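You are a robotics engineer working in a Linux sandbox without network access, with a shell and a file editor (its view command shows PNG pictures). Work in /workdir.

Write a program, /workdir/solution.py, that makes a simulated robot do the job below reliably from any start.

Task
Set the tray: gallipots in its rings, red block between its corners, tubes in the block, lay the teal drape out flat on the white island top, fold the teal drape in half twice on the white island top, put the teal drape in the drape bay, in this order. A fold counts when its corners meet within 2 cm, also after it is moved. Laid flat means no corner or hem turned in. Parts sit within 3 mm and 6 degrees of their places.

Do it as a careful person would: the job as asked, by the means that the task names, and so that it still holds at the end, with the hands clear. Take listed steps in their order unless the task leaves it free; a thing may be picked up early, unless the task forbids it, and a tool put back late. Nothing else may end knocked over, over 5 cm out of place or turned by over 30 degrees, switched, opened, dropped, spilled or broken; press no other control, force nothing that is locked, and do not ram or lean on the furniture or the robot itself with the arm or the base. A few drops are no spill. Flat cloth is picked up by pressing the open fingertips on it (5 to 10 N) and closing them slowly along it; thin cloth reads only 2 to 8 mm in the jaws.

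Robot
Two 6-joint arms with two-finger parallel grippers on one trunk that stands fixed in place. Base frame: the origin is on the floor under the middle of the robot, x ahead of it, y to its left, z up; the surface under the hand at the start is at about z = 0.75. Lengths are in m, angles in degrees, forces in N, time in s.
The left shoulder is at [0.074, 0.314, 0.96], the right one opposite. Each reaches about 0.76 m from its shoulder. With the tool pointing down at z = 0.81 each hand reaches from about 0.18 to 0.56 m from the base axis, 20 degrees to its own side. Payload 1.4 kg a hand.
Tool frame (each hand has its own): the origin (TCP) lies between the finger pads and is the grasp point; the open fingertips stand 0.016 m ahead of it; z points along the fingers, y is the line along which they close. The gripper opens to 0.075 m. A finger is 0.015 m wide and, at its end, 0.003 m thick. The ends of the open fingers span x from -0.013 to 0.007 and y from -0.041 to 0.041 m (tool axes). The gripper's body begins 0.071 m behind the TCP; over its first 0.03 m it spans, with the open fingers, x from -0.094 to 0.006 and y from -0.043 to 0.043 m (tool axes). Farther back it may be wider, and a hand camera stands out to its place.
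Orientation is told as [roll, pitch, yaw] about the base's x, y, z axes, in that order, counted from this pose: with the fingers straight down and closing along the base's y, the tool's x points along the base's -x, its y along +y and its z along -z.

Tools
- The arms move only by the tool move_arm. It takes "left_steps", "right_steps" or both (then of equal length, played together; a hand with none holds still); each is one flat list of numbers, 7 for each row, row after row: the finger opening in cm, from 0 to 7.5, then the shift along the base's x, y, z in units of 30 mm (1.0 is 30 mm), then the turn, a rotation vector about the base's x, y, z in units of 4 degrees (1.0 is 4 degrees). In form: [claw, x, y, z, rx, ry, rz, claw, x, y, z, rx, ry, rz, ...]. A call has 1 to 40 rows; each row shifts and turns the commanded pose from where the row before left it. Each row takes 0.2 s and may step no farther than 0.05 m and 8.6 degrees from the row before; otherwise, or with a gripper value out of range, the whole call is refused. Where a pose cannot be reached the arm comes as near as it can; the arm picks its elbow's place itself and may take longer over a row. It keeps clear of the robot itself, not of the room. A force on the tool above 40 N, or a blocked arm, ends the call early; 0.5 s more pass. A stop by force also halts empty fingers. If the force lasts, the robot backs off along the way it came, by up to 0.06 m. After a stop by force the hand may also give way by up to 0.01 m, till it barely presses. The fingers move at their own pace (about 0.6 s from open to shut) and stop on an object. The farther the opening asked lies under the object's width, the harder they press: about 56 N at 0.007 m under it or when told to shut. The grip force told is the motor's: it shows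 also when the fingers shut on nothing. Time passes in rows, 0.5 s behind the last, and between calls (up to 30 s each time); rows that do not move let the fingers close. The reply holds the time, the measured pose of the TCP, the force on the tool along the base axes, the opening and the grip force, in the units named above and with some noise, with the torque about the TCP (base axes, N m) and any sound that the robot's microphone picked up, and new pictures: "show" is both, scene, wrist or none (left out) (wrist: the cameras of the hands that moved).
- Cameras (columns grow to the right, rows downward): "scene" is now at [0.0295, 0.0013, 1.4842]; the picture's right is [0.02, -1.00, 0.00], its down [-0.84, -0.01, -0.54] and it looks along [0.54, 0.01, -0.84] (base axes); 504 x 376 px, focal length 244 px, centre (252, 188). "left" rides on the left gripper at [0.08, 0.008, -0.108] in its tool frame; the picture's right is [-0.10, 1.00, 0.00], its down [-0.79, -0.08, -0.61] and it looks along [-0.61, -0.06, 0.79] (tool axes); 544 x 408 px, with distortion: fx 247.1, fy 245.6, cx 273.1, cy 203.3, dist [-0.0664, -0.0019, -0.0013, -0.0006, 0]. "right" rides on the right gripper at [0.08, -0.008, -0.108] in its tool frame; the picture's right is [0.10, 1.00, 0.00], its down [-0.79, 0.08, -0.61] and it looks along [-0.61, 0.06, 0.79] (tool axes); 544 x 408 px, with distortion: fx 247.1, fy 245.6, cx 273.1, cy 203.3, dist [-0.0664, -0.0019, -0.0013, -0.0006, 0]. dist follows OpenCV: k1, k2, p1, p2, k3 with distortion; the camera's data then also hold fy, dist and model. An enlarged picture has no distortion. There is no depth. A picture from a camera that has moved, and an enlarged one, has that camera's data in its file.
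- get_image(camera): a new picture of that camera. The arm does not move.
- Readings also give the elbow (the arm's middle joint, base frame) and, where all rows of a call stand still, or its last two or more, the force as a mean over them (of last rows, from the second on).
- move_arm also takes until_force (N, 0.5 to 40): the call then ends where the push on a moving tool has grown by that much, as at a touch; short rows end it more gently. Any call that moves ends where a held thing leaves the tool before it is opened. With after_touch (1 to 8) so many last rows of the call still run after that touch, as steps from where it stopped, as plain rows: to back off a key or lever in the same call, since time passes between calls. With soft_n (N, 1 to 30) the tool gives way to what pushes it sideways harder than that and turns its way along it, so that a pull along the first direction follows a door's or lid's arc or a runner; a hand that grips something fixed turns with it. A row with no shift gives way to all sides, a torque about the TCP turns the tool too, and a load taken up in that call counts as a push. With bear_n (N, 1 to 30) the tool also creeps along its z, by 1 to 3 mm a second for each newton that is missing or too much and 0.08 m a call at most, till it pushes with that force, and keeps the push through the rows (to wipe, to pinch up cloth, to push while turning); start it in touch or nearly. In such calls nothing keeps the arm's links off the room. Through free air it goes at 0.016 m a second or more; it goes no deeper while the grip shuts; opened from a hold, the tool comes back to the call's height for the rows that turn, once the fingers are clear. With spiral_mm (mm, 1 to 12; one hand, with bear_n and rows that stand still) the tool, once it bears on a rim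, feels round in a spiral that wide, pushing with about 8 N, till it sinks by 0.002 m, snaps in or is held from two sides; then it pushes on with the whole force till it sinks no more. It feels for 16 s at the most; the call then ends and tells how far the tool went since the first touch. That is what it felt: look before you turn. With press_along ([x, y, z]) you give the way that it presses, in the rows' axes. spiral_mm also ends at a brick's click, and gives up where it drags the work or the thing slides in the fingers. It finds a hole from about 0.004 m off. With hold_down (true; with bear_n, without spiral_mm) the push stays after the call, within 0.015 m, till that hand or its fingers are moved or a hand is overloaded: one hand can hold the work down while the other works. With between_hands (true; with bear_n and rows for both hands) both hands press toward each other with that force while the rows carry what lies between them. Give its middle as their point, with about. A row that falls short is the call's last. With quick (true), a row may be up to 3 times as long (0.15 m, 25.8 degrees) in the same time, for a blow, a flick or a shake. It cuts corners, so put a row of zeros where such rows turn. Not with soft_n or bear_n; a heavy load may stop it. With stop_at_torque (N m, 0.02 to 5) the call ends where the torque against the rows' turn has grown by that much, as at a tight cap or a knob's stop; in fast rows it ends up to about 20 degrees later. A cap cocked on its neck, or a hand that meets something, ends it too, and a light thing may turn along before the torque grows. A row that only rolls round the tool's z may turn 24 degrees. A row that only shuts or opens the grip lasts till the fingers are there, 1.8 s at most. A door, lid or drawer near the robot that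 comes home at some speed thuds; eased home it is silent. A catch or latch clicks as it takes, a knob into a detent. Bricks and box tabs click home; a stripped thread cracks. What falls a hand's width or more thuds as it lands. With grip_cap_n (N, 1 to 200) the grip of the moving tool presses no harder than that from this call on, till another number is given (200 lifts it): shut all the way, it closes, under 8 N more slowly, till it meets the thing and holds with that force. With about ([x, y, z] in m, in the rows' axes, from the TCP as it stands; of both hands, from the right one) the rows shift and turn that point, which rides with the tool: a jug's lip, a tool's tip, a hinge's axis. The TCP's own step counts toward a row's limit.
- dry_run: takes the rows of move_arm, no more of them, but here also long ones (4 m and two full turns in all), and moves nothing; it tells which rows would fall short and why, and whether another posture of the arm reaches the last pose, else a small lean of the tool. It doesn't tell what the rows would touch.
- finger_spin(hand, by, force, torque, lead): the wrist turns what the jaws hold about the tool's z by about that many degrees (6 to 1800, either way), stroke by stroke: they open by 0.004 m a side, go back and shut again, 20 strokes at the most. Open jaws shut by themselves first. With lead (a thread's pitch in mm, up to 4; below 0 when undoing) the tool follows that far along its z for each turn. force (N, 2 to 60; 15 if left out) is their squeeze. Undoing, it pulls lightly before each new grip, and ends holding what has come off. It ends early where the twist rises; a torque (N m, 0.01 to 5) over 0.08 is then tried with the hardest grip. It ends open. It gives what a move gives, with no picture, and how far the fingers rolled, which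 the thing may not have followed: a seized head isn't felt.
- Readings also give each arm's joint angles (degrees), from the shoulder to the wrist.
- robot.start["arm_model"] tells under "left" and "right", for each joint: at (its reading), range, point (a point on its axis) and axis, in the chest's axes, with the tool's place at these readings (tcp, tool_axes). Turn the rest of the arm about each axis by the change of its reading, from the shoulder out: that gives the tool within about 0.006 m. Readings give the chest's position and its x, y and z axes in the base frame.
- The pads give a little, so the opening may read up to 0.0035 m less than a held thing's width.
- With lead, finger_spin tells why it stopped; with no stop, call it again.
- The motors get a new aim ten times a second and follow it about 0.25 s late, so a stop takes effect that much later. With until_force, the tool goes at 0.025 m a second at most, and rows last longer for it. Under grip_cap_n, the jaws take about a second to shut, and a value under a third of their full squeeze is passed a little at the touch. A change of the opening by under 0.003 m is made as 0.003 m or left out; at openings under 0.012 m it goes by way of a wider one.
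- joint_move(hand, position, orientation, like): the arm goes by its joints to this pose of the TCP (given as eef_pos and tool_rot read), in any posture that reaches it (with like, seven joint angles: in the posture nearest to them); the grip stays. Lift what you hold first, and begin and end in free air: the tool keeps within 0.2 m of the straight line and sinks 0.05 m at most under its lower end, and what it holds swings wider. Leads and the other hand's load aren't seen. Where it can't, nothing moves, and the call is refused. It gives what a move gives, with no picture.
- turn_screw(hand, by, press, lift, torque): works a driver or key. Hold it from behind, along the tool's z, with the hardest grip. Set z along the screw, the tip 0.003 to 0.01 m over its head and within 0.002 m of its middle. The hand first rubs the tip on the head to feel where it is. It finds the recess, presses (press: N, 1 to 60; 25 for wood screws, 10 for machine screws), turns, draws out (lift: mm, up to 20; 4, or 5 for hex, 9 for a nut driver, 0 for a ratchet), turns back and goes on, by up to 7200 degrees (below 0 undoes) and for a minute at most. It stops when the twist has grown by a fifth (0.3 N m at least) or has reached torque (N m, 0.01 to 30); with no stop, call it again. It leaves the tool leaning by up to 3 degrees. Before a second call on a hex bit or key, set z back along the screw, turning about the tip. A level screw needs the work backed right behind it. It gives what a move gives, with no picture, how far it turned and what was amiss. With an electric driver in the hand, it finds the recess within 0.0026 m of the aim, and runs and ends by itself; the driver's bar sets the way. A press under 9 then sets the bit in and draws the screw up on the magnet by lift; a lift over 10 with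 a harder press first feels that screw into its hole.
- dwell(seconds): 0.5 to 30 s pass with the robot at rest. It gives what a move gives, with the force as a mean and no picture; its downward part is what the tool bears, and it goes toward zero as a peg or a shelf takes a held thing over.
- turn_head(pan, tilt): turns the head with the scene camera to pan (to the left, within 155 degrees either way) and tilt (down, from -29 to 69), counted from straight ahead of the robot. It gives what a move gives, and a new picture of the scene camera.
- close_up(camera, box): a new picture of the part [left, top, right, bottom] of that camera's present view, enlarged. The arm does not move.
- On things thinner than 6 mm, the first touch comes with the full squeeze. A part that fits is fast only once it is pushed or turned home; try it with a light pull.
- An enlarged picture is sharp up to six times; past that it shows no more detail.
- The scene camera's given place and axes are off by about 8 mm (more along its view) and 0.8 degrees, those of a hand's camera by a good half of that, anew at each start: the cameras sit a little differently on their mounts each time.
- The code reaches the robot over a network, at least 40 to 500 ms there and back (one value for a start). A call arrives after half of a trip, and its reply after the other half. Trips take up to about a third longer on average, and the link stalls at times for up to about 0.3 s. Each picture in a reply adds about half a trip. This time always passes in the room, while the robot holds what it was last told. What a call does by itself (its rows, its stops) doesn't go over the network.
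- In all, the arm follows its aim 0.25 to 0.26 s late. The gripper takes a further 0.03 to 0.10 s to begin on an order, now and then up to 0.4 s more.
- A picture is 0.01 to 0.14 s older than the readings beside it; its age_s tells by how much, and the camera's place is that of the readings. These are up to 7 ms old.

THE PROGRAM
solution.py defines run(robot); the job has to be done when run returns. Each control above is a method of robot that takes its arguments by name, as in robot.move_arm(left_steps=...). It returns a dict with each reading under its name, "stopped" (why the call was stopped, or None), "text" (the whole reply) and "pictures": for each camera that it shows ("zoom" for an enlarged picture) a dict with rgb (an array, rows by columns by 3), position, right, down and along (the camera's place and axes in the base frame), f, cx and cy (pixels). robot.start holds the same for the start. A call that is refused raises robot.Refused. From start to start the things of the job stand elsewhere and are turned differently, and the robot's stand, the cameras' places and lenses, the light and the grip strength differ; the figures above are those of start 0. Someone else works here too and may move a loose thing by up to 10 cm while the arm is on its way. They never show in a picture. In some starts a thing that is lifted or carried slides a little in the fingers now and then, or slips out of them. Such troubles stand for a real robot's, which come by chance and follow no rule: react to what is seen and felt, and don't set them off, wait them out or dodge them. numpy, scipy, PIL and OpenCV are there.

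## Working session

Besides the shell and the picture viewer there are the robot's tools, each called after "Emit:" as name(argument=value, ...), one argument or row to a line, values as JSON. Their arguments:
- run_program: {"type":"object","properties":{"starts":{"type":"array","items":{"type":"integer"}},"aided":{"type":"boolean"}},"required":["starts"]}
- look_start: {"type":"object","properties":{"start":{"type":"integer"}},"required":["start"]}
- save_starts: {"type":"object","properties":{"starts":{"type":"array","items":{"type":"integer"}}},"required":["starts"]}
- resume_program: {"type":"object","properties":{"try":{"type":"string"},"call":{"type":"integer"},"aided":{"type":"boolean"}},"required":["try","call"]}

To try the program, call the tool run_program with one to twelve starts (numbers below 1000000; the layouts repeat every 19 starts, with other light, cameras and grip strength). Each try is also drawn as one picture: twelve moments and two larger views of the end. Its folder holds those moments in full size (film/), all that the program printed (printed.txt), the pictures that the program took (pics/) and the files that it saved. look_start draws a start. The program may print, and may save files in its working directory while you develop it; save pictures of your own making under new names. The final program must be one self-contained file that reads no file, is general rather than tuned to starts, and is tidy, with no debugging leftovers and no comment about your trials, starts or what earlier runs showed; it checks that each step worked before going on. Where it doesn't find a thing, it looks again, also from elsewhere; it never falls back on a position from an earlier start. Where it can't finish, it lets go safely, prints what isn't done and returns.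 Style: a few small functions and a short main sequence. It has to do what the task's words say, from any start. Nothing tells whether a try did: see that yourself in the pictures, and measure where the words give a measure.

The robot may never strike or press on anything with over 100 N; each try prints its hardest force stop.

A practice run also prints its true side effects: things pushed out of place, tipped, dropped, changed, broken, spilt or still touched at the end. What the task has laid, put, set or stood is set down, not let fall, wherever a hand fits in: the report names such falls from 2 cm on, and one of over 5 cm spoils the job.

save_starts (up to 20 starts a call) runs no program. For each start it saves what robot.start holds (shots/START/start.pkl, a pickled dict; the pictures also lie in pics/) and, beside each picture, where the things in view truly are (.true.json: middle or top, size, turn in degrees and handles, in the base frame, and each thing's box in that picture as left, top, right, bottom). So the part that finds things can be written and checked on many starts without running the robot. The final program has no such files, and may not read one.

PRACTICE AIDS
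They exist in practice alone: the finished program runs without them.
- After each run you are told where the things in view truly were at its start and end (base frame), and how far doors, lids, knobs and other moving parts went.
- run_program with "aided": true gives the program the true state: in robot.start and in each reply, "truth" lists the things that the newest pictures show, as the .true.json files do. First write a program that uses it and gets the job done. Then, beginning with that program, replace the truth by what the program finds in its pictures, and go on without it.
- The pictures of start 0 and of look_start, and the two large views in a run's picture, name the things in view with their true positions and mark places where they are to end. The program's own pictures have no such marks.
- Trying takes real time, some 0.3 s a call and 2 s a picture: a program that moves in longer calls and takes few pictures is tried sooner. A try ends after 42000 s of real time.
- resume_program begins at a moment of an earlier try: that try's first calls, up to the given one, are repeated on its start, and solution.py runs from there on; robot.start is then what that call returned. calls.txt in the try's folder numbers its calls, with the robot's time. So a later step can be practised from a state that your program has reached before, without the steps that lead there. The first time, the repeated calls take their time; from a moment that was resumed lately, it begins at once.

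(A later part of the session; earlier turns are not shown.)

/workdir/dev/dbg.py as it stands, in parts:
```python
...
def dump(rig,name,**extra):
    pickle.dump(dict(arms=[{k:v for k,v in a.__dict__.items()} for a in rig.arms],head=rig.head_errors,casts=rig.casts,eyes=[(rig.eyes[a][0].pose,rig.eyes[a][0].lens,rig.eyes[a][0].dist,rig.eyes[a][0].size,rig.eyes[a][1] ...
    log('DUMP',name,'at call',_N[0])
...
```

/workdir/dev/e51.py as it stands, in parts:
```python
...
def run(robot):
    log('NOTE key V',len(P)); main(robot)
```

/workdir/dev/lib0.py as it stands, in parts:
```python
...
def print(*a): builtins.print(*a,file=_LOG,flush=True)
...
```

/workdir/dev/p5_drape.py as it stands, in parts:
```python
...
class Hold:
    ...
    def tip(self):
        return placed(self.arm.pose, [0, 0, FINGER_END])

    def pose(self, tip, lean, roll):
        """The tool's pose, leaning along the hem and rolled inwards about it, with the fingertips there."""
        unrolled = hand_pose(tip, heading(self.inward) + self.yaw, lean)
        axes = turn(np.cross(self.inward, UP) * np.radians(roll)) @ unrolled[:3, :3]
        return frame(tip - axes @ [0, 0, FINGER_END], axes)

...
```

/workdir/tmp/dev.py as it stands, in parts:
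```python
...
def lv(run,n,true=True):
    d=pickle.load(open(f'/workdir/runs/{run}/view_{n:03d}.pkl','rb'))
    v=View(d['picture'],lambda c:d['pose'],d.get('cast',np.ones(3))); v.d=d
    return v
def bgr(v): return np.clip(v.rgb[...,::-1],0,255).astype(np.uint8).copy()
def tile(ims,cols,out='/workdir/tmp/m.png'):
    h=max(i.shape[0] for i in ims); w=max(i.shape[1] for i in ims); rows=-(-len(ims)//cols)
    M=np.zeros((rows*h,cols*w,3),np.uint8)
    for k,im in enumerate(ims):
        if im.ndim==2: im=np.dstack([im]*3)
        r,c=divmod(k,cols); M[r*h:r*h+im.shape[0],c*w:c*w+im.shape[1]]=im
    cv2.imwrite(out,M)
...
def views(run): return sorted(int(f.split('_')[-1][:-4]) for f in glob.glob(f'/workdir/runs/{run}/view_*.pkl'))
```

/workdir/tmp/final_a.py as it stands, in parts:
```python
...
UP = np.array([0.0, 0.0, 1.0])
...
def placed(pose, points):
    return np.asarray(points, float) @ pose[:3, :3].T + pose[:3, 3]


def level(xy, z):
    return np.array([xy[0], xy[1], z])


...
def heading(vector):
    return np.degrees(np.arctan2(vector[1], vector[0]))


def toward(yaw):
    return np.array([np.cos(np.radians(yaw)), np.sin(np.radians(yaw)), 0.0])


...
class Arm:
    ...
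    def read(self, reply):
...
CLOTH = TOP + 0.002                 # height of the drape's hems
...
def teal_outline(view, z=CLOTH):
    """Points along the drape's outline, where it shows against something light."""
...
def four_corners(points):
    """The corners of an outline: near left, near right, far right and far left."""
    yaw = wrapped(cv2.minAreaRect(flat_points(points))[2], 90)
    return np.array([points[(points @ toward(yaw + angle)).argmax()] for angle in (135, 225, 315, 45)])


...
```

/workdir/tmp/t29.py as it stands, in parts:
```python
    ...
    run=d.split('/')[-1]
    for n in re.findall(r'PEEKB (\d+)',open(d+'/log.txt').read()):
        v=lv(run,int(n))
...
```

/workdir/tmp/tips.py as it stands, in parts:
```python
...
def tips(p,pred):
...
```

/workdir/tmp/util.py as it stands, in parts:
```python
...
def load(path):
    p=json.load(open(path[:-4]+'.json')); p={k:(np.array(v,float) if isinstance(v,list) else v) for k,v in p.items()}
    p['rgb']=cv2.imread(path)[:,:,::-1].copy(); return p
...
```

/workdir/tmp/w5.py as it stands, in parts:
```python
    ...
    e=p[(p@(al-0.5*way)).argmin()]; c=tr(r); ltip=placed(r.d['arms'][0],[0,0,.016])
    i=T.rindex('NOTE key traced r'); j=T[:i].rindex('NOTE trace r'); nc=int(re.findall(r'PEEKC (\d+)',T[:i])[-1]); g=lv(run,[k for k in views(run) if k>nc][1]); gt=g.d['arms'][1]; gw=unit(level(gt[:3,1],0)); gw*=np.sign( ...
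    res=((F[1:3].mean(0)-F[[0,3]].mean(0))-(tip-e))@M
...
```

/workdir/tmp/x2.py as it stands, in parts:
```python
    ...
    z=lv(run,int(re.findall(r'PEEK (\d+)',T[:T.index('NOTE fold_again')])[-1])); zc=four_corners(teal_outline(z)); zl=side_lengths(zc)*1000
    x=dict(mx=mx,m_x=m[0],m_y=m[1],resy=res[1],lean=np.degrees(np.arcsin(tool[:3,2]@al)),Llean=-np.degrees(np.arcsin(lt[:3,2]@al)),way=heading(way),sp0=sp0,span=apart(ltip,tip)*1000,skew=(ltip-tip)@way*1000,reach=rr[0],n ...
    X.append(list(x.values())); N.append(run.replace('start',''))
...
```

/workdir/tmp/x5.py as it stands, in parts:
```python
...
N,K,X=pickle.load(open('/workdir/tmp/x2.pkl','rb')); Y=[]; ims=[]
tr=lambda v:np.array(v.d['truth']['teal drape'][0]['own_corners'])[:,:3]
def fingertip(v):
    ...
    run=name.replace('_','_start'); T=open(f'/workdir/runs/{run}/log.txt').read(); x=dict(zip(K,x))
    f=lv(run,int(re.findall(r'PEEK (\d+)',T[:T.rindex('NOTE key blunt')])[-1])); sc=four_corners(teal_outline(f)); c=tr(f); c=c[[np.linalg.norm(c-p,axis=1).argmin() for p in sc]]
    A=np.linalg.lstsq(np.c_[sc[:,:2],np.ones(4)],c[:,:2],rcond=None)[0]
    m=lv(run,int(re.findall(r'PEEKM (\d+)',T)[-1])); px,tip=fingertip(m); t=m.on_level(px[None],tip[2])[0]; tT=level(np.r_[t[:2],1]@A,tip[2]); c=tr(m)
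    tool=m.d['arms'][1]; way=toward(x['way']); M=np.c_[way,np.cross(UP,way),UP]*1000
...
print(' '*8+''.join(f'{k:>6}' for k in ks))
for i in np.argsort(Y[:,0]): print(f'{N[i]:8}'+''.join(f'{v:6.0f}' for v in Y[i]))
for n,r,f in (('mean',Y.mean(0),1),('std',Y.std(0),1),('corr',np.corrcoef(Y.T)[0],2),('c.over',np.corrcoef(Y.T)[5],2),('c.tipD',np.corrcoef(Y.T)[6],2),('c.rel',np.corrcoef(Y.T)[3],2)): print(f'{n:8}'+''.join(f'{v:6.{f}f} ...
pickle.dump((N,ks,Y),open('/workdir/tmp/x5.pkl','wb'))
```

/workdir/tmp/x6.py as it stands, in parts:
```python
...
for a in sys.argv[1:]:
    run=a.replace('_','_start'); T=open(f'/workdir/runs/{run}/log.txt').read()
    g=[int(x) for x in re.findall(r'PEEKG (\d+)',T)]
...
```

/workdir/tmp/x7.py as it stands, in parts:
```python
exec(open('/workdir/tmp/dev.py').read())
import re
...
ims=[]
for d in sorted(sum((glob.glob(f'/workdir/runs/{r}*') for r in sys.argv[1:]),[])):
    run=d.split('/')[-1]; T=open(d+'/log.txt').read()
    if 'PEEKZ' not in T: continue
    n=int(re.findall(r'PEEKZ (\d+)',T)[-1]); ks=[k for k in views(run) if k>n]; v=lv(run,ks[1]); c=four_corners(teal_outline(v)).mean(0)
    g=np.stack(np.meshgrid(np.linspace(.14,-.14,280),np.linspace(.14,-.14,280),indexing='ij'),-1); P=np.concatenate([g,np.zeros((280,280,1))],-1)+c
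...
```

View /workdir/tmp/m.png

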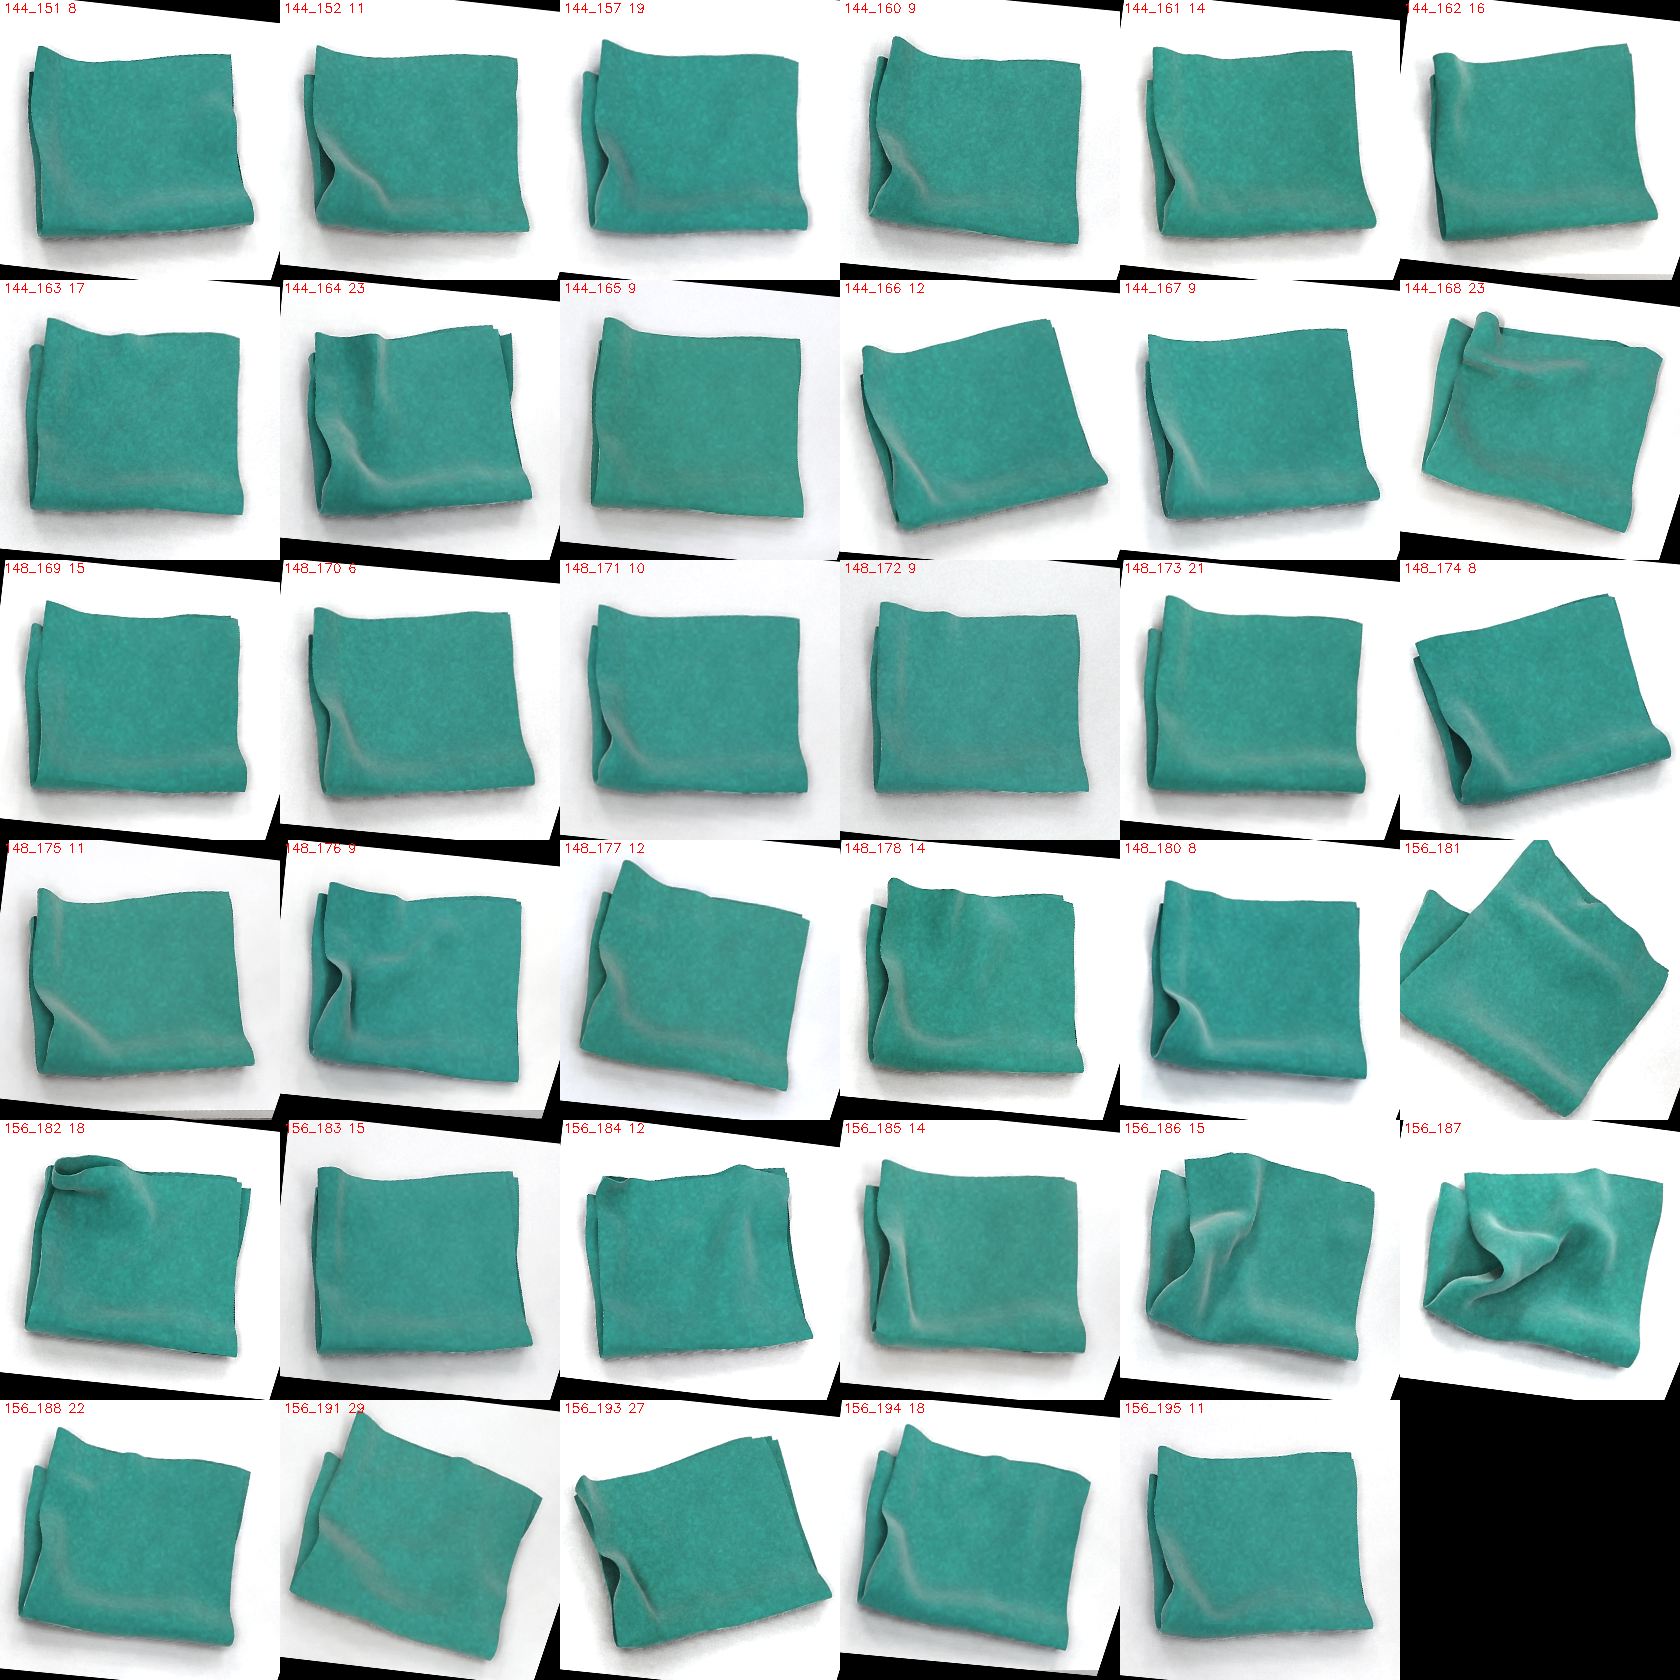

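```bash
cd /workdir && python3 - <<'E'
s=open('tmp/x2.py').read()
s=s.replace("x=dict(mx=mx,","cam=r.pose[:3,3]; ray=(e-cam)@M; x=dict(mx=mx,resx=res[0],sly=ray[1]/-ray[2]*10,slx=ray[0]/-ray[2]*10,tz=tip[2]*1000-750,old=int(run[:3])<141,")
open('tmp/x2.py','w').write(s)
E
python3 tmp/x2.py 138 140 144 148 156 | tail -3 | cut -c1-150; cat > tmp/x8.py <<'E'
import pickle,numpy as np,itertools,sys
N,K,X=pickle.load(open('/workdir/tmp/x2.pkl','rb')); D=dict(zip(K,X.T)); D['rot']=np.degrees(np.arctan2(D['skew'],D['span']))
def cv(y,fs,k):
    A=np.c_[np.ones(len(y)),*[D[f] for f in fs]][k]; y=y[k]; b=np.linalg.lstsq(A,y,rcond=None)[0]; H=np.diag(A@np.linalg.pinv(A)); r=(y-A@b)/(1-H); return np.sqrt((r**2).mean()),b,r
for k in (D['old']==0,D['old']>=0):
  for t in ('resy','resx'):
    print(t,k.sum(),D[t][k].std().round(1))
    for n in (1,2,3,4):
        R=sorted((cv(D[t],fs,k)[0],fs) for fs in itertools.combinations(['sly','slx','lean','Llean','way','sp0','span','rot','near','far','tz']+['old']*int(k.all()),n))
        for s,fs in R[:2]: print('  ',round(s,1),fs,cv(D[t],fs,k)[1].round(2))
E
python3 tmp/x8.py
```

```text
mean      14.9  30.0  14.9  -0.5  18.2   0.4   2.0  -3.8 -29.1  31.7  29.8  -2.9 123.7 138.4 -14.9  36.3 192.4 199.3 -11.8 -18.6  -5.1 -19.8  28.4  -0
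std        5.9   4.4   3.8   1.0   1.3   0.5   4.6   8.6   7.6   6.1   6.9   2.2  10.1   8.0  12.8   1.5   5.6   3.4   7.2   8.5   8.3   4.4   4.3   4
corr      0.06 -0.51  1.00  0.58  0.00 -0.05 -0.49 -0.31 -0.40  0.94 -0.68 -0.19 -0.22 -0.30  0.03  0.20 -0.24 -0.17 -0.27 -0.26 -0.46 -0.23 -0.72  0.
resy 33 8.5
   7.3 ('near',) [-189.16    0.82]
   7.5 ('lean',) [-7.63 -0.69]
   6.8 ('slx', 'way') [-26.63  -4.38   1.66]
   6.9 ('sp0', 'near') [-207.22    0.33    0.71]
   6.5 ('slx', 'way', 'rot') [-29.72  -4.4    1.43  -0.47]
   6.7 ('slx', 'way', 'span') [-67.54  -4.12   1.68   0.3 ]
   6.4 ('slx', 'way', 'rot', 'tz') [-11.36  -4.32   1.46  -0.44  -0.99]
   6.6 ('slx', 'way', 'sp0', 'rot') [-57.4   -4.11   1.19   0.23  -0.41]
resx 33 5.0
   4.4 ('sly',) [40.14 -0.67]
   4.4 ('sp0',) [-11.09   0.34]
   3.9 ('lean', 'sp0') [ 8.35 -0.31  0.26]
   3.9 ('sly', 'sp0') [ 7.91 -0.47  0.24]
   3.7 ('Llean', 'sp0', 'span') [-48.23   0.23   0.19   0.36]
   3.7 ('lean', 'sp0', 'span') [-16.31  -0.26   0.19   0.24]
   3.5 ('Llean', 'sp0', 'span', 'tz') [-73.65   0.23   0.2    0.39   1.13]
   3.6 ('lean', 'sp0', 'span', 'tz') [-41.76  -0.26   0.2    0.26   1.13]
resy 55 7.6
   7.0 ('near',) [-150.91    0.63]
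   7.2 ('lean',) [-12.49  -0.52]
   6.4 ('Llean', 'sp0') [-91.93   0.53   0.38]
   6.5 ('sp0', 'near') [-177.94    0.28    0.59]
   6.0 ('Llean', 'sp0', 'near') [-170.39    0.42    0.35    0.45]
   6.1 ('Llean', 'sp0', 'rot') [-88.02   0.51   0.33  -0.41]
   5.7 ('Llean', 'sp0', 'rot', 'near') [-160.76    0.42    0.31   -0.37    0.41]
   5.9 ('slx', 'sp0', 'rot', 'near') [-160.43   -2.2     0.23   -0.41    0.52]
resx 55 4.4
   3.9 ('sly',) [38.72 -0.59]
   4.1 ('lean',) [40.22 -0.32]
   3.9 ('sly', 'sp0') [26.29 -0.53  0.09]
   3.9 ('sly', 'near') [13.04 -0.54  0.13]
   3.9 ('sly', 'sp0', 'near') [ 1.77 -0.49  0.09  0.13]
   3.9 ('sly', 'sp0', 'old') [20.92 -0.52  0.14 -1.91]
   3.9 ('sly', 'sp0', 'span', 'near') [ 8.83 -0.52  0.12 -0.06  0.12]
   3.9 ('sly', 'Llean', 'sp0', 'near') [-0.8  -0.43  0.05  0.1   0.12]
```

```bash
cd /workdir && cat > tmp/x9.py <<'E'
exec(open('/workdir/tmp/dev.py').read())
import re,warnings; warnings.simplefilter('ignore')
def log(*a): pass
tr=lambda v:np.array(v.d['truth']['teal drape'][0]['own_corners'])[:,:3]
for d in sorted(sum((glob.glob(f'/workdir/runs/{r}*') for r in sys.argv[1:]),[])):
    run=d.split('/')[-1]; T=open(d+'/log.txt').read()
    if 'PEEKZ' not in T: continue
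    i=T.index('NOTE fold_once'); g=lambda s,t:[eval(x) for x in re.findall(rf'NOTE free {s} (.*)',t)]
    l,r=[[x for x in g(s,T[:i]) if x][-1][1] for s in ('left','right')]
    n=int(re.findall(r'PEEKZ (\d+)',T)[-1]); ks=[k for k in views(run) if k>n]; z=lv(run,ks[1]); zc=four_corners(teal_outline(z))
    j=T.rindex('NOTE key traced l'); k0=int(re.findall(r'#(\d+)',T[:j])[-1]); vs=[lv(run,k) for k in views(run) if k0<k<n]; vs=[vs[0]]+[v for v in vs if v.d['side']=='right']
    D=np.array([tr(v)[3] for v in vs]); tips=np.array([[placed(a,[0,0,.016]) for a in v.d['arms']] for v in vs])
    f=lambda a:' '.join(f'{x*1000:4.0f}' for x in np.ravel(a))
    print(run.replace('start',''),'L-R',f((np.array(l)-r)/1000),'rot',f'{heading(zc[0]-zc[1])-90:4.0f}','grab',f((tips[0,0]-tips[0,1])[:2]),'up',f((tips[1,0]-tips[1,1])[:2]),'D-R',f((D[1]-tips[1,1])[:2]),'| D moves',' ;'.join(f(x[:2]) for x in np.diff(D[1:],axis=0)[:-1]),'| L',[x and x[0] for x in g('left',T[j:])])
E
python3 tmp/x9.py 144 148 156
```

```text
144_151 L-R   15    4 rot    3 grab  -16  126 up    9  136 D-R  169   -4 | D moves    0    0 ;   0    0 ;   8    0 ;  21    5 ;  -6   -1 ;   3    1 ;   3   -1 | L [None, [-15, 2], [-1, 0], [2, -1]]
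144_152 L-R   16    3 rot   -2 grab   -4  117 up    2  143 D-R  159   -9 | D moves    0    0 ;   0    0 ;  -4    1 ;  -1    0 ;   1    0 | L [None, [-8, -21], [0, -1], [-4, 2]]
144_157 L-R   11    5 rot   -0 grab  -12  114 up    6  134 D-R  173   -3 | D moves    0    0 ;   0    0 ;   1    2 ;   2    0 ;   0   -3 ;   1    0 ;   1    0 | L [None, None, [1, 1], [2, 5]]
144_160 L-R    5    1 rot   -8 grab  -10  119 up    9  143 D-R  163  -16 | D moves    0    0 ;   0    0 ;   0    0 ;   1   -1 ;   1    0 | L [None, [2, -5], [-1, 1], [2, 1]]
144_161 L-R   13   -1 rot    2 grab  -13  117 up    1  139 D-R  151  -15 | D moves    0    0 ;   0    0 ;   9   -1 ;   2    1 ;   1    2 | L [None, [7, -15], [-1, -1], None]
144_162 L-R   12    8 rot    6 grab  -12  117 up  -13  143 D-R  170   12 | D moves    0    0 ;   0    0 ;  -4    1 ;   0    0 ;   2   -1 ;   0    0 ;   0    0 | L [None, [3, -22], [1, -1], [-5, 1]]
144_163 L-R    7   -1 rot   -2 grab  -24  119 up   -1  142 D-R  165  -12 | D moves    0    0 ;   0    0 ;   3    4 ;   2    0 ;   0    1 | L [None, None, [4, -3], [-6, 1]]
144_164 L-R   -1    1 rot    4 grab  -17  123 up    8  143 D-R  180  -13 | D moves    0    0 ;   0    0 ;   5    3 ;   3    2 ;   0    0 | L [None, [-3, -4], [-1, 1], [-1, 0]]
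144_165 L-R   15    7 rot   -3 grab   -5  112 up   -1  132 D-R  156  -11 | D moves    0    0 ;   0    0 ;  -7   -3 ;   0    0 | L [None, None, [12, -7], [-1, -2]]
144_166 L-R    8   -5 rot   12 grab  -11  127 up    5  140 D-R  170  -20 | D moves    0    0 ;   1    0 ;   5    7 ;   8    3 ;  10    2 ;   8    6 ;   4    1 | L [None, [2, -7], [1, 1], [-15, 4]]
144_167 L-R    6    2 rot    5 grab  -16  126 up   15  144 D-R  164  -41 | D moves    0    0 ;   0    0 ;   8    8 ;   8    2 ;   5    4 ;   0    1 | L [[-1, -5], None, [-3, 1], [-16, 7]]
144_168 L-R   27    7 rot  -17 grab    7   92 up   18  122 D-R  160  -12 | D moves    0    0 ;   0    0 ;  -9    0 ;  -1    1 ;   1   -1 ;   0    1 ;   0    0 | L [None, None, None, None]
148_169 L-R   -4    1 rot   -1 grab  -28  118 up   11  128 D-R  163  -30 | D moves    0   -1 ;   0    1 ;   9    0 ;   4    0 | L [None, [5, -12], [0, 2], [-5, -4]]
148_170 L-R   12    5 rot    3 grab   -8  122 up   27  125 D-R  170  -30 | D moves    0    0 ;   0    0 ;   7    2 ;  16    2 ;   4    2 ;   0    0 | L [None, None, [-1, -2], [-4, 0]]
148_171 L-R   16    3 rot   -2 grab  -15  118 up   22  127 D-R  168  -28 | D moves    0    0 ;   0    0 ;   3    0 ;   5    0 | L [None, [-1, -26], [1, -1], [-3, 3]]
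148_172 L-R   14    5 rot   -0 grab  -11  122 up    3  136 D-R  162  -15 | D moves    1    0 ;   0    0 ;   0    0 ;   2    0 | L [None, [4, -2], [0, 0], [-5, -1]]
148_173 L-R    3    2 rot   -2 grab   -6  123 up   20  128 D-R  172   -9 | D moves    0    0 ;   0    0 ;   3    2 ;   1    0 | L [None, None, [-1, 1], [-3, 2]]
148_174 L-R   11   -2 rot   12 grab  -32  122 up   -4  138 D-R  188  -17 | D moves    0    0 ;   1    0 ;   3    5 ;   9    2 ;   1    2 | L [None, [5, -5], [4, 0], [-7, 2]]
148_175 L-R    8    2 rot    2 grab  -20  122 up    7  135 D-R  165   -3 | D moves    0    0 ;   0    0 ;   1    1 ;   1    0 ;   0    2 | L [None, [9, -19], [0, 3], [-5, -1]]
148_176 L-R    9    4 rot   -8 grab  -15  121 up   22  124 D-R  162  -45 | D moves    0    0 ;   0    0 ;  -1    1 ;   4    0 ;   1    2 ;   0    1 | L [[7, -7], [0, 1], [0, 0], [-3, -2]]
148_177 L-R    7    6 rot  -12 grab  -10  117 up   21  122 D-R  167  -45 | D moves    0    0 ;   0    0 ;   2    0 ;   2    0 | L [None, [10, -7], [-1, 0], [1, 2]]
148_178 L-R   11    7 rot   -2 grab  -18  133 up   21  133 D-R  179  -30 | D moves    0    0 ;   1    0 ;   3    0 ;   6    2 | L [None, [7, 1], [-1, 0], [-5, -1]]
148_180 L-R   13    2 rot   -6 grab  -12  118 up   14  133 D-R  155  -38 | D moves    1    0 ;   7    0 ;   0    2 ;   1    0 | L [None, [11, -22], None, [-11, 14]]
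156_181 L-R   11    9 rot  -33 grab  -12  115 up   21  130 D-R  152  -52 | D moves    2    0 ;   0    0 ;  -1   -4 ;  11   -2 ;   7    1 ;   1   -3 ;   0    0 | L [[22, -35], None, None, [41, -40]]
156_182 L-R    7    1 rot   -8 grab   -2  121 up   17  126 D-R  163  -14 | D moves    1    0 ;   0    0 ;  -6   -7 ;   0    0 ;   0    0 | L [None, [14, 2], [-1, 0], [-1, -5]]
156_183 L-R   -1    2 rot    2 grab  -13  125 up    1  137 D-R  167  -10 | D moves   -1    0 ;   0    0 ;   3    1 ;   2    0 | L [None, [10, -32], [1, 1], [-1, 5]]
156_184 L-R   17    5 rot    5 grab   -1  105 up   23  120 D-R  163  -42 | D moves    0    0 ;   0    0 ;   2    6 ;   1    0 | L [None, None, [5, 8], [-16, 2]]
156_185 L-R    6   -2 rot   -2 grab  -16  119 up   21  126 D-R  165  -59 | D moves    0    0 ;   0    0 ;  11    0 ;   9    0 ;   1   -2 ;   2    0 | L [None, [16, -16], None, [2, 3]]
156_186 L-R    4   -1 rot  -12 grab  -19  128 up   17  127 D-R  162  -64 | D moves    3   -2 ;   0    0 ;  -1    1 ;   1    0 ;   2    4 ;   3    4 ;   1    1 | L [[14, -37], None, [3, 1], [8, -6]]
156_187 L-R   28    6 rot  -16 grab  -18   86 up   39  102 D-R  123  -97 | D moves    2   -1 ;   0    0 ;   4   -1 ;   0    0 ;  10   -6 ;   6   -2 ;   0    0 | L [[5, -65], None, None, None]
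156_188 L-R    0    0 rot   -8 grab  -15  121 up   22  121 D-R  146  -55 | D moves    0    0 ;   0    0 ;   0    0 ;   8    1 ;   5    2 | L [None, [10, -10], [0, 1], [-5, -2]]
156_191 L-R   15    7 rot  -19 grab   -4  104 up   22  122 D-R  158  -47 | D moves    0    0 ;   0    0 ;   2    1 ;  -1   -2 ;   0   -1 ;  -1    0 | L [None, [8, -8], [2, -1], [-1, -2]]
156_193 L-R   14  -11 rot   13 grab  -28  117 up   -7  133 D-R  205    5 | D moves    0    0 ;   0    0 ;   8    6 ;   8    1 ;   0    0 ;   1    0 ;   0    0 | L [None, [2, -8], [0, 0], [-2, 3]]
156_194 L-R   10    1 rot  -13 grab  -16   99 up   28  115 D-R  154  -46 | D moves    0    0 ;   0    0 ;  -3    5 ;   0   -1 | L [None, None, [20, -20], [-2, 2]]
156_195 L-R   11    5 rot    1 grab  -26  126 up   15  124 D-R  166  -27 | D moves    0    0 ;   0    0 ;  -1    1 ;  11    4 ;   8    2 ;   5    0 | L [None, [3, 1], [-1, 0], [2, 2]]
```

```bash
cd /workdir && cat > tmp/y1.py <<'E'
exec(open('/workdir/tmp/dev.py').read())
import re,warnings; warnings.simplefilter('ignore')
def log(*a): pass
N,K,X=pickle.load(open('/workdir/tmp/x2.pkl','rb')); Y=[]
tr=lambda v:np.array(v.d['truth']['teal drape'][0]['own_corners'])[:,:3]
for name,x in zip(N,X):
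    run=name.replace('_','_start'); T=open(f'/workdir/runs/{run}/log.txt').read(); x=dict(zip(K,x))
    f=lv(run,int(re.findall(r'PEEK (\d+)',T[:T.rindex('NOTE key blunt')])[-1])); sc=four_corners(teal_outline(f)); c=tr(f); c=c[[np.linalg.norm(c-p,axis=1).argmin() for p in sc]]
    A=np.linalg.lstsq(np.c_[c[:,:2],np.ones(4)],sc[:,:2],rcond=None)[0]
    m=lv(run,int(re.findall(r'PEEKM (\d+)',T)[-1])); c=tr(m); AD=level(np.r_[c[[0,3],:2].mean(0),1]@A,CLOTH)
    n=int(re.findall(r'PEEKZ (\d+)',T)[-1]); z=lv(run,[k for k in views(run) if k>n][1]); zc=four_corners(teal_outline(z)); rot=heading(zc[0]-zc[1])-90
    tip=placed(m.d['arms'][1],[0,0,.016]); way=toward(x['way']); M=np.c_[way,np.cross(UP,way),UP]*1000
    p=(teal_outline(m)-AD)@M; p=p[p[:,1]<40]; x['frot']=rot-x['way']
    for a,b in ((-25,10),(-35,-20),(-50,-35),(-70,-50),(-100,-70),(-140,-100)):
        q=p[(p[:,0]>a)&(p[:,0]<b),1]; x[f'e{-a}']=(np.percentile(q,5) if a==-25 else np.median(q)) if len(q) else np.nan
    Y.append(list(x.values()))
Y=np.array(Y); K=list(x); pickle.dump((N,K,Y),open('/workdir/tmp/y1.pkl','wb'))
ks=['m_y','BCD','rel','lean','frot','BCy']+K[-6:]; Z=Y[:,[K.index(k) for k in ks]]
print(' '*8+''.join(f'{k:>6}' for k in ks))
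for i in np.argsort(Z[:,0]): print(f'{N[i]:8}'+''.join(f'{v:6.0f}' for v in Z[i]))
Z=Z[~np.isnan(Z).any(1)]
for n,r,f in (('mean',Z.mean(0),1),('std',Z.std(0),1),('corr',np.corrcoef(Z.T)[0],2),('c.BCD',np.corrcoef(Z.T)[1],2)): print(f'{n:8}'+''.join(f'{v:6.{f}f}' for v in r))
E
python3 tmp/y1.py
```

```text
           m_y   BCD   rel  lean  frot   BCy   e25   e35   e50   e70  e100  e140
138_149    -24   -23     1    24     7    -5   -44   -28   -26   -25   -27   -34
138_98     -21   -16    -1    30     3     0   -35   -35   -31   -29   -31   -36
138_119    -19   -25     4    30     7     1   -39   -35   -32   -32   -34   -40
156_191    -19   -15    -8    24   -14   -11   -34   -14    -9    -4    -0     4
140_160    -16   -13    -4    36   -11    -6   -32   -17   -13    -9    -3     1
148_173    -16   -18    -1    36     1    -4   -34   -22   -18   -17   -17   -20
144_157    -15   -19     2    42     3     4   -30   -17   -12   -12   -16   -22
156_194    -14   -16    -0    48   -10    -3   -28   -10    -4    -3    -1     1
138_148    -13   -11    -3    24    -4     3   -27   -22   -18   -16   -13   -11
156_188    -12   -11    -4    36    -4   -10   -29   -18   -12    -8    -6    -6
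156_186    -12    -2   -12    24    -9     2   -22   -15   -14   -11    -6    -3
144_163    -11   -14    -2    42     0    -2   -25   -15   -12   -13   -14   -19
148_169    -11   -16     3    42     1    -1   -26   -16   -10    -9   -11   -15
140_154    -11   -11    -2    36    -5     1   -20   -14   -10    -7    -6    -7
140_150    -10   -10    -3    36    -1    -6   -22   -14   -12   -12   -13   -17
156_185    -10    -4    -3    24     1    -2   -28   -22   -19   -18   -18   -20
140_153     -9   -10    -1    30    -4    -8   -24   -16   -12   -10    -9   -10
140_156     -8   -13     5    36     5    -4   -27   -18   -13   -13   -17   -23
144_168     -7    -6    -3    42   -10    15   -24   -10    -8    -7    -4    -3
144_152     -6   -11     4    36     2    -5   -31   -19   -15   -15   -17   -23
148_171     -6    -7    -1    30     3    -4   -25   -13   -11   -11   -14   -22
148_177     -5    -4    -4    36    -8     8   -17   -11    -7    -4    -2     1
156_184     -4   -12    11    36    10     2   -26    -9   -10   -12   -16   -25
140_155     -4    -2    -0    30     1    -2   -24   -19   -16   -15   -15   -19
140_145     -4    -7     1    36     3    -3   -12    -8    -6    -7   -10   -18
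144_160     -3   -10     3    36    -4     0   -22   -15   -10    -9    -9    -9
140_158     -3    -1    -4    36    -2     3   -15    -9    -8    -8    -8   -10
148_170     -2    -3     1    36     7     2   -15   -14   -13   -13   -18   -28
148_174     -2    -1     1    24     9    -4   -23   -18   -15   -17   -24   -37
140_159     -2    -1     1    24     2     7   -24   -19   -15   -14   -16   -20
148_175     -1    -7     1    36     3    -2   -18   -10    -9    -8   -10   -17
156_195     -1    -1    -2    30     3     1   -18   -12    -8    -9   -12   -20
144_167     -1    -4     4    30    11    -2   -22   -13   -12   -17   -23   -35
138_120     -1    -3     4    30     6    -6   -23   -16   -13   -12   -14   -21
148_172     -1     2    -5    36     1    -2   -13   -11    -9    -7    -8   -11
144_151     -1    -8     6    36     8     0   -14   -11    -9   -12   -15   -24
144_165      0     2    -6    24    -1    -6   -15   -14   -12   -11    -9   -10
144_161      0    -2     1    30     4    -7   -22   -13   -11   -12   -14   -20
138_143      1     8    -9    24   -14     0   -13    -9    -5    -1     5     9
148_176      1     5    -6    30    -3     5    -8    -5    -4    -4    -6   -11
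138_124      2    -3     3    36     9    -7   -21    -8    -9   -10   -13   -23
138_122      2     2    -3    24     0    -5   -14    -8    -8    -8   -10   -15
144_162      3    -2     2    24     7    -6   -21   -14   -11   -11   -13   -21
140_157      4    -2     5    36     9     5   -10    -9   -12   -14   -20   -31
148_180      4     3    -0    24    -2    -4   -16   -12    -9    -8    -9   -11
148_178      4     8    -5    36     1     9   -10    -5    -5    -5    -7   -13
138_144      5    -2     4    30     5   -15   -21   -10    -7    -6    -8   -15
138_116      7     3     2    24     4    -7   -19    -7    -7    -7    -9   -16
156_183      7     5    -2    24     3    -9   -10    -8    -7    -6    -6   -12
156_182      7     3    -2    30    -5     4    -8    -6    -4    -0     4     3
144_166      7    -0     7    24    15     3   -16   -11   -14   -19   -28   -44
140_151      7     6     2    30    11     7   -12   -10   -12   -16   -22   -33
140_152      7     3     1    36     4    14    -8    -8    -8    -9   -13   -23
144_164     10     2     4    30     7     4   -12   -12   -13   -12   -15   -24
156_193     18    16    13    25     7    11   -14   -10   -12   -14   -19   -27
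mean      -3.8  -5.1  -0.0  31.7   1.3  -0.7 -21.2 -13.9 -11.7 -11.2 -12.5 -17.3
std        8.6   8.3   4.5   6.1   6.4   6.0   8.1   6.2   5.6   6.0   7.8  11.4
corr      1.00  0.89  0.33 -0.26  0.38  0.25  0.84  0.71  0.54  0.35  0.11 -0.11
c.BCD     0.89  1.00 -0.04 -0.42  0.12  0.28  0.83  0.67  0.51  0.40  0.25  0.09
```

```bash
cd /workdir && cat > tmp/y2.py <<'E'
import pickle,numpy as np,itertools,sys
N,K,X=pickle.load(open('/workdir/tmp/y1.pkl','rb')); D=dict(zip(K,X.T)); D['rot']=np.degrees(np.arctan2(D['skew'],D['span']))
def cv(y,fs,k):
    A=np.c_[np.ones(len(y)),*[D[f] for f in fs]][k]; y=y[k]; b=np.linalg.lstsq(A,y,rcond=None)[0]; H=np.diag(A@np.linalg.pinv(A)); r=(y-A@b)/(1-H); return np.sqrt((r**2).mean()),b,r
k=D['old']>=0; t=sys.argv[1]
for n in (1,2,3,4):
    R=sorted((cv(D[t],fs,k)[0],fs) for fs in itertools.combinations(sys.argv[2:],n))
    for s,fs in R[:3]: print('  ',round(s,1),fs,cv(D[t],fs,k)[1].round(2),np.sort(cv(D[t],fs,k)[2])[[0,1,2,-3,-2,-1]].round())
E
python3 tmp/y2.py m_y e25 e35 e50 e70 e100 e140 lean rot way near sp0 frot
```

```text
   4.8 ('e25',) [15.18  0.9 ] [-9. -8. -7.  8.  9. 15.]
   6.2 ('e35',) [10.09  1.  ] [-15. -14. -10.   8.  12.  19.]
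   7.5 ('e50',) [5.93 0.83] [-18. -18. -12.  13.  15.  22.]
   4.1 ('e25', 'rot') [11.56  0.86 -0.48] [-10.  -8.  -6.   6.   7.  14.]
   4.1 ('e25', 'frot') [13.93  0.86  0.39] [-9. -7. -6.  7.  8. 14.]
   4.4 ('e25', 'e140') [12.9   0.93 -0.17] [-10.  -9.  -6.   9.  10.  14.]
   3.8 ('e25', 'lean', 'rot') [20.1   0.85 -0.28 -0.48] [-9. -7. -6.  7.  7. 12.]
   3.9 ('e25', 'sp0', 'frot') [35.24  0.9  -0.17  0.46] [-8. -7. -6.  7.  7. 13.]
   3.9 ('e25', 'rot', 'sp0') [28.76  0.89 -0.53 -0.14] [-9. -7. -7.  5.  7. 13.]
   3.4 ('e25', 'lean', 'rot', 'sp0') [44.03  0.88 -0.34 -0.54 -0.18] [-7. -7. -5.  7.  7. 11.]
   3.5 ('e25', 'lean', 'sp0', 'frot') [47.7   0.89 -0.28 -0.2   0.44] [-6. -6. -5.  5.  7. 11.]
   3.6 ('e25', 'e35', 'lean', 'frot') [23.83  0.54  0.49 -0.32  0.43] [-8. -7. -6.  6.  7. 12.]
```

```bash
cd /workdir && cat > tmp/y3.py <<'E'
exec(open('/workdir/tmp/dev.py').read())
import re
def log(*a): pass
ims=[]
for a in sys.argv[1:]:
    run=a.replace('_','_start'); T=open(f'/workdir/runs/{run}/log.txt').read()
    j=T.rindex('NOTE key traced l'); k0=int(re.findall(r'PEEKC (\d+)',T[:j])[-1]); e=int(re.findall(r'PEEKB (\d+)',T[:j])[-1]); vs=[lv(run,k) for k in views(run) if e-3<=k]; vs=[v for v in vs if v.d['side']=='left']; vs=[vs[0]]+[v for v in vs if v.d['n']>=k0]
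    for v in [vs[0],vs[1]]+vs[3:7]:
        im=cv2.resize(bgr(v),(320,240),interpolation=cv2.INTER_AREA)
        cv2.putText(im,f"{a}#{v.d['n']}",(3,12),0,0.42,(0,0,255)); ims.append(im)
tile(ims,6)
E
python3 tmp/y3.py 156_181 156_186 156_187 144_168 156_194 156_195
```

```text
(no output)
```

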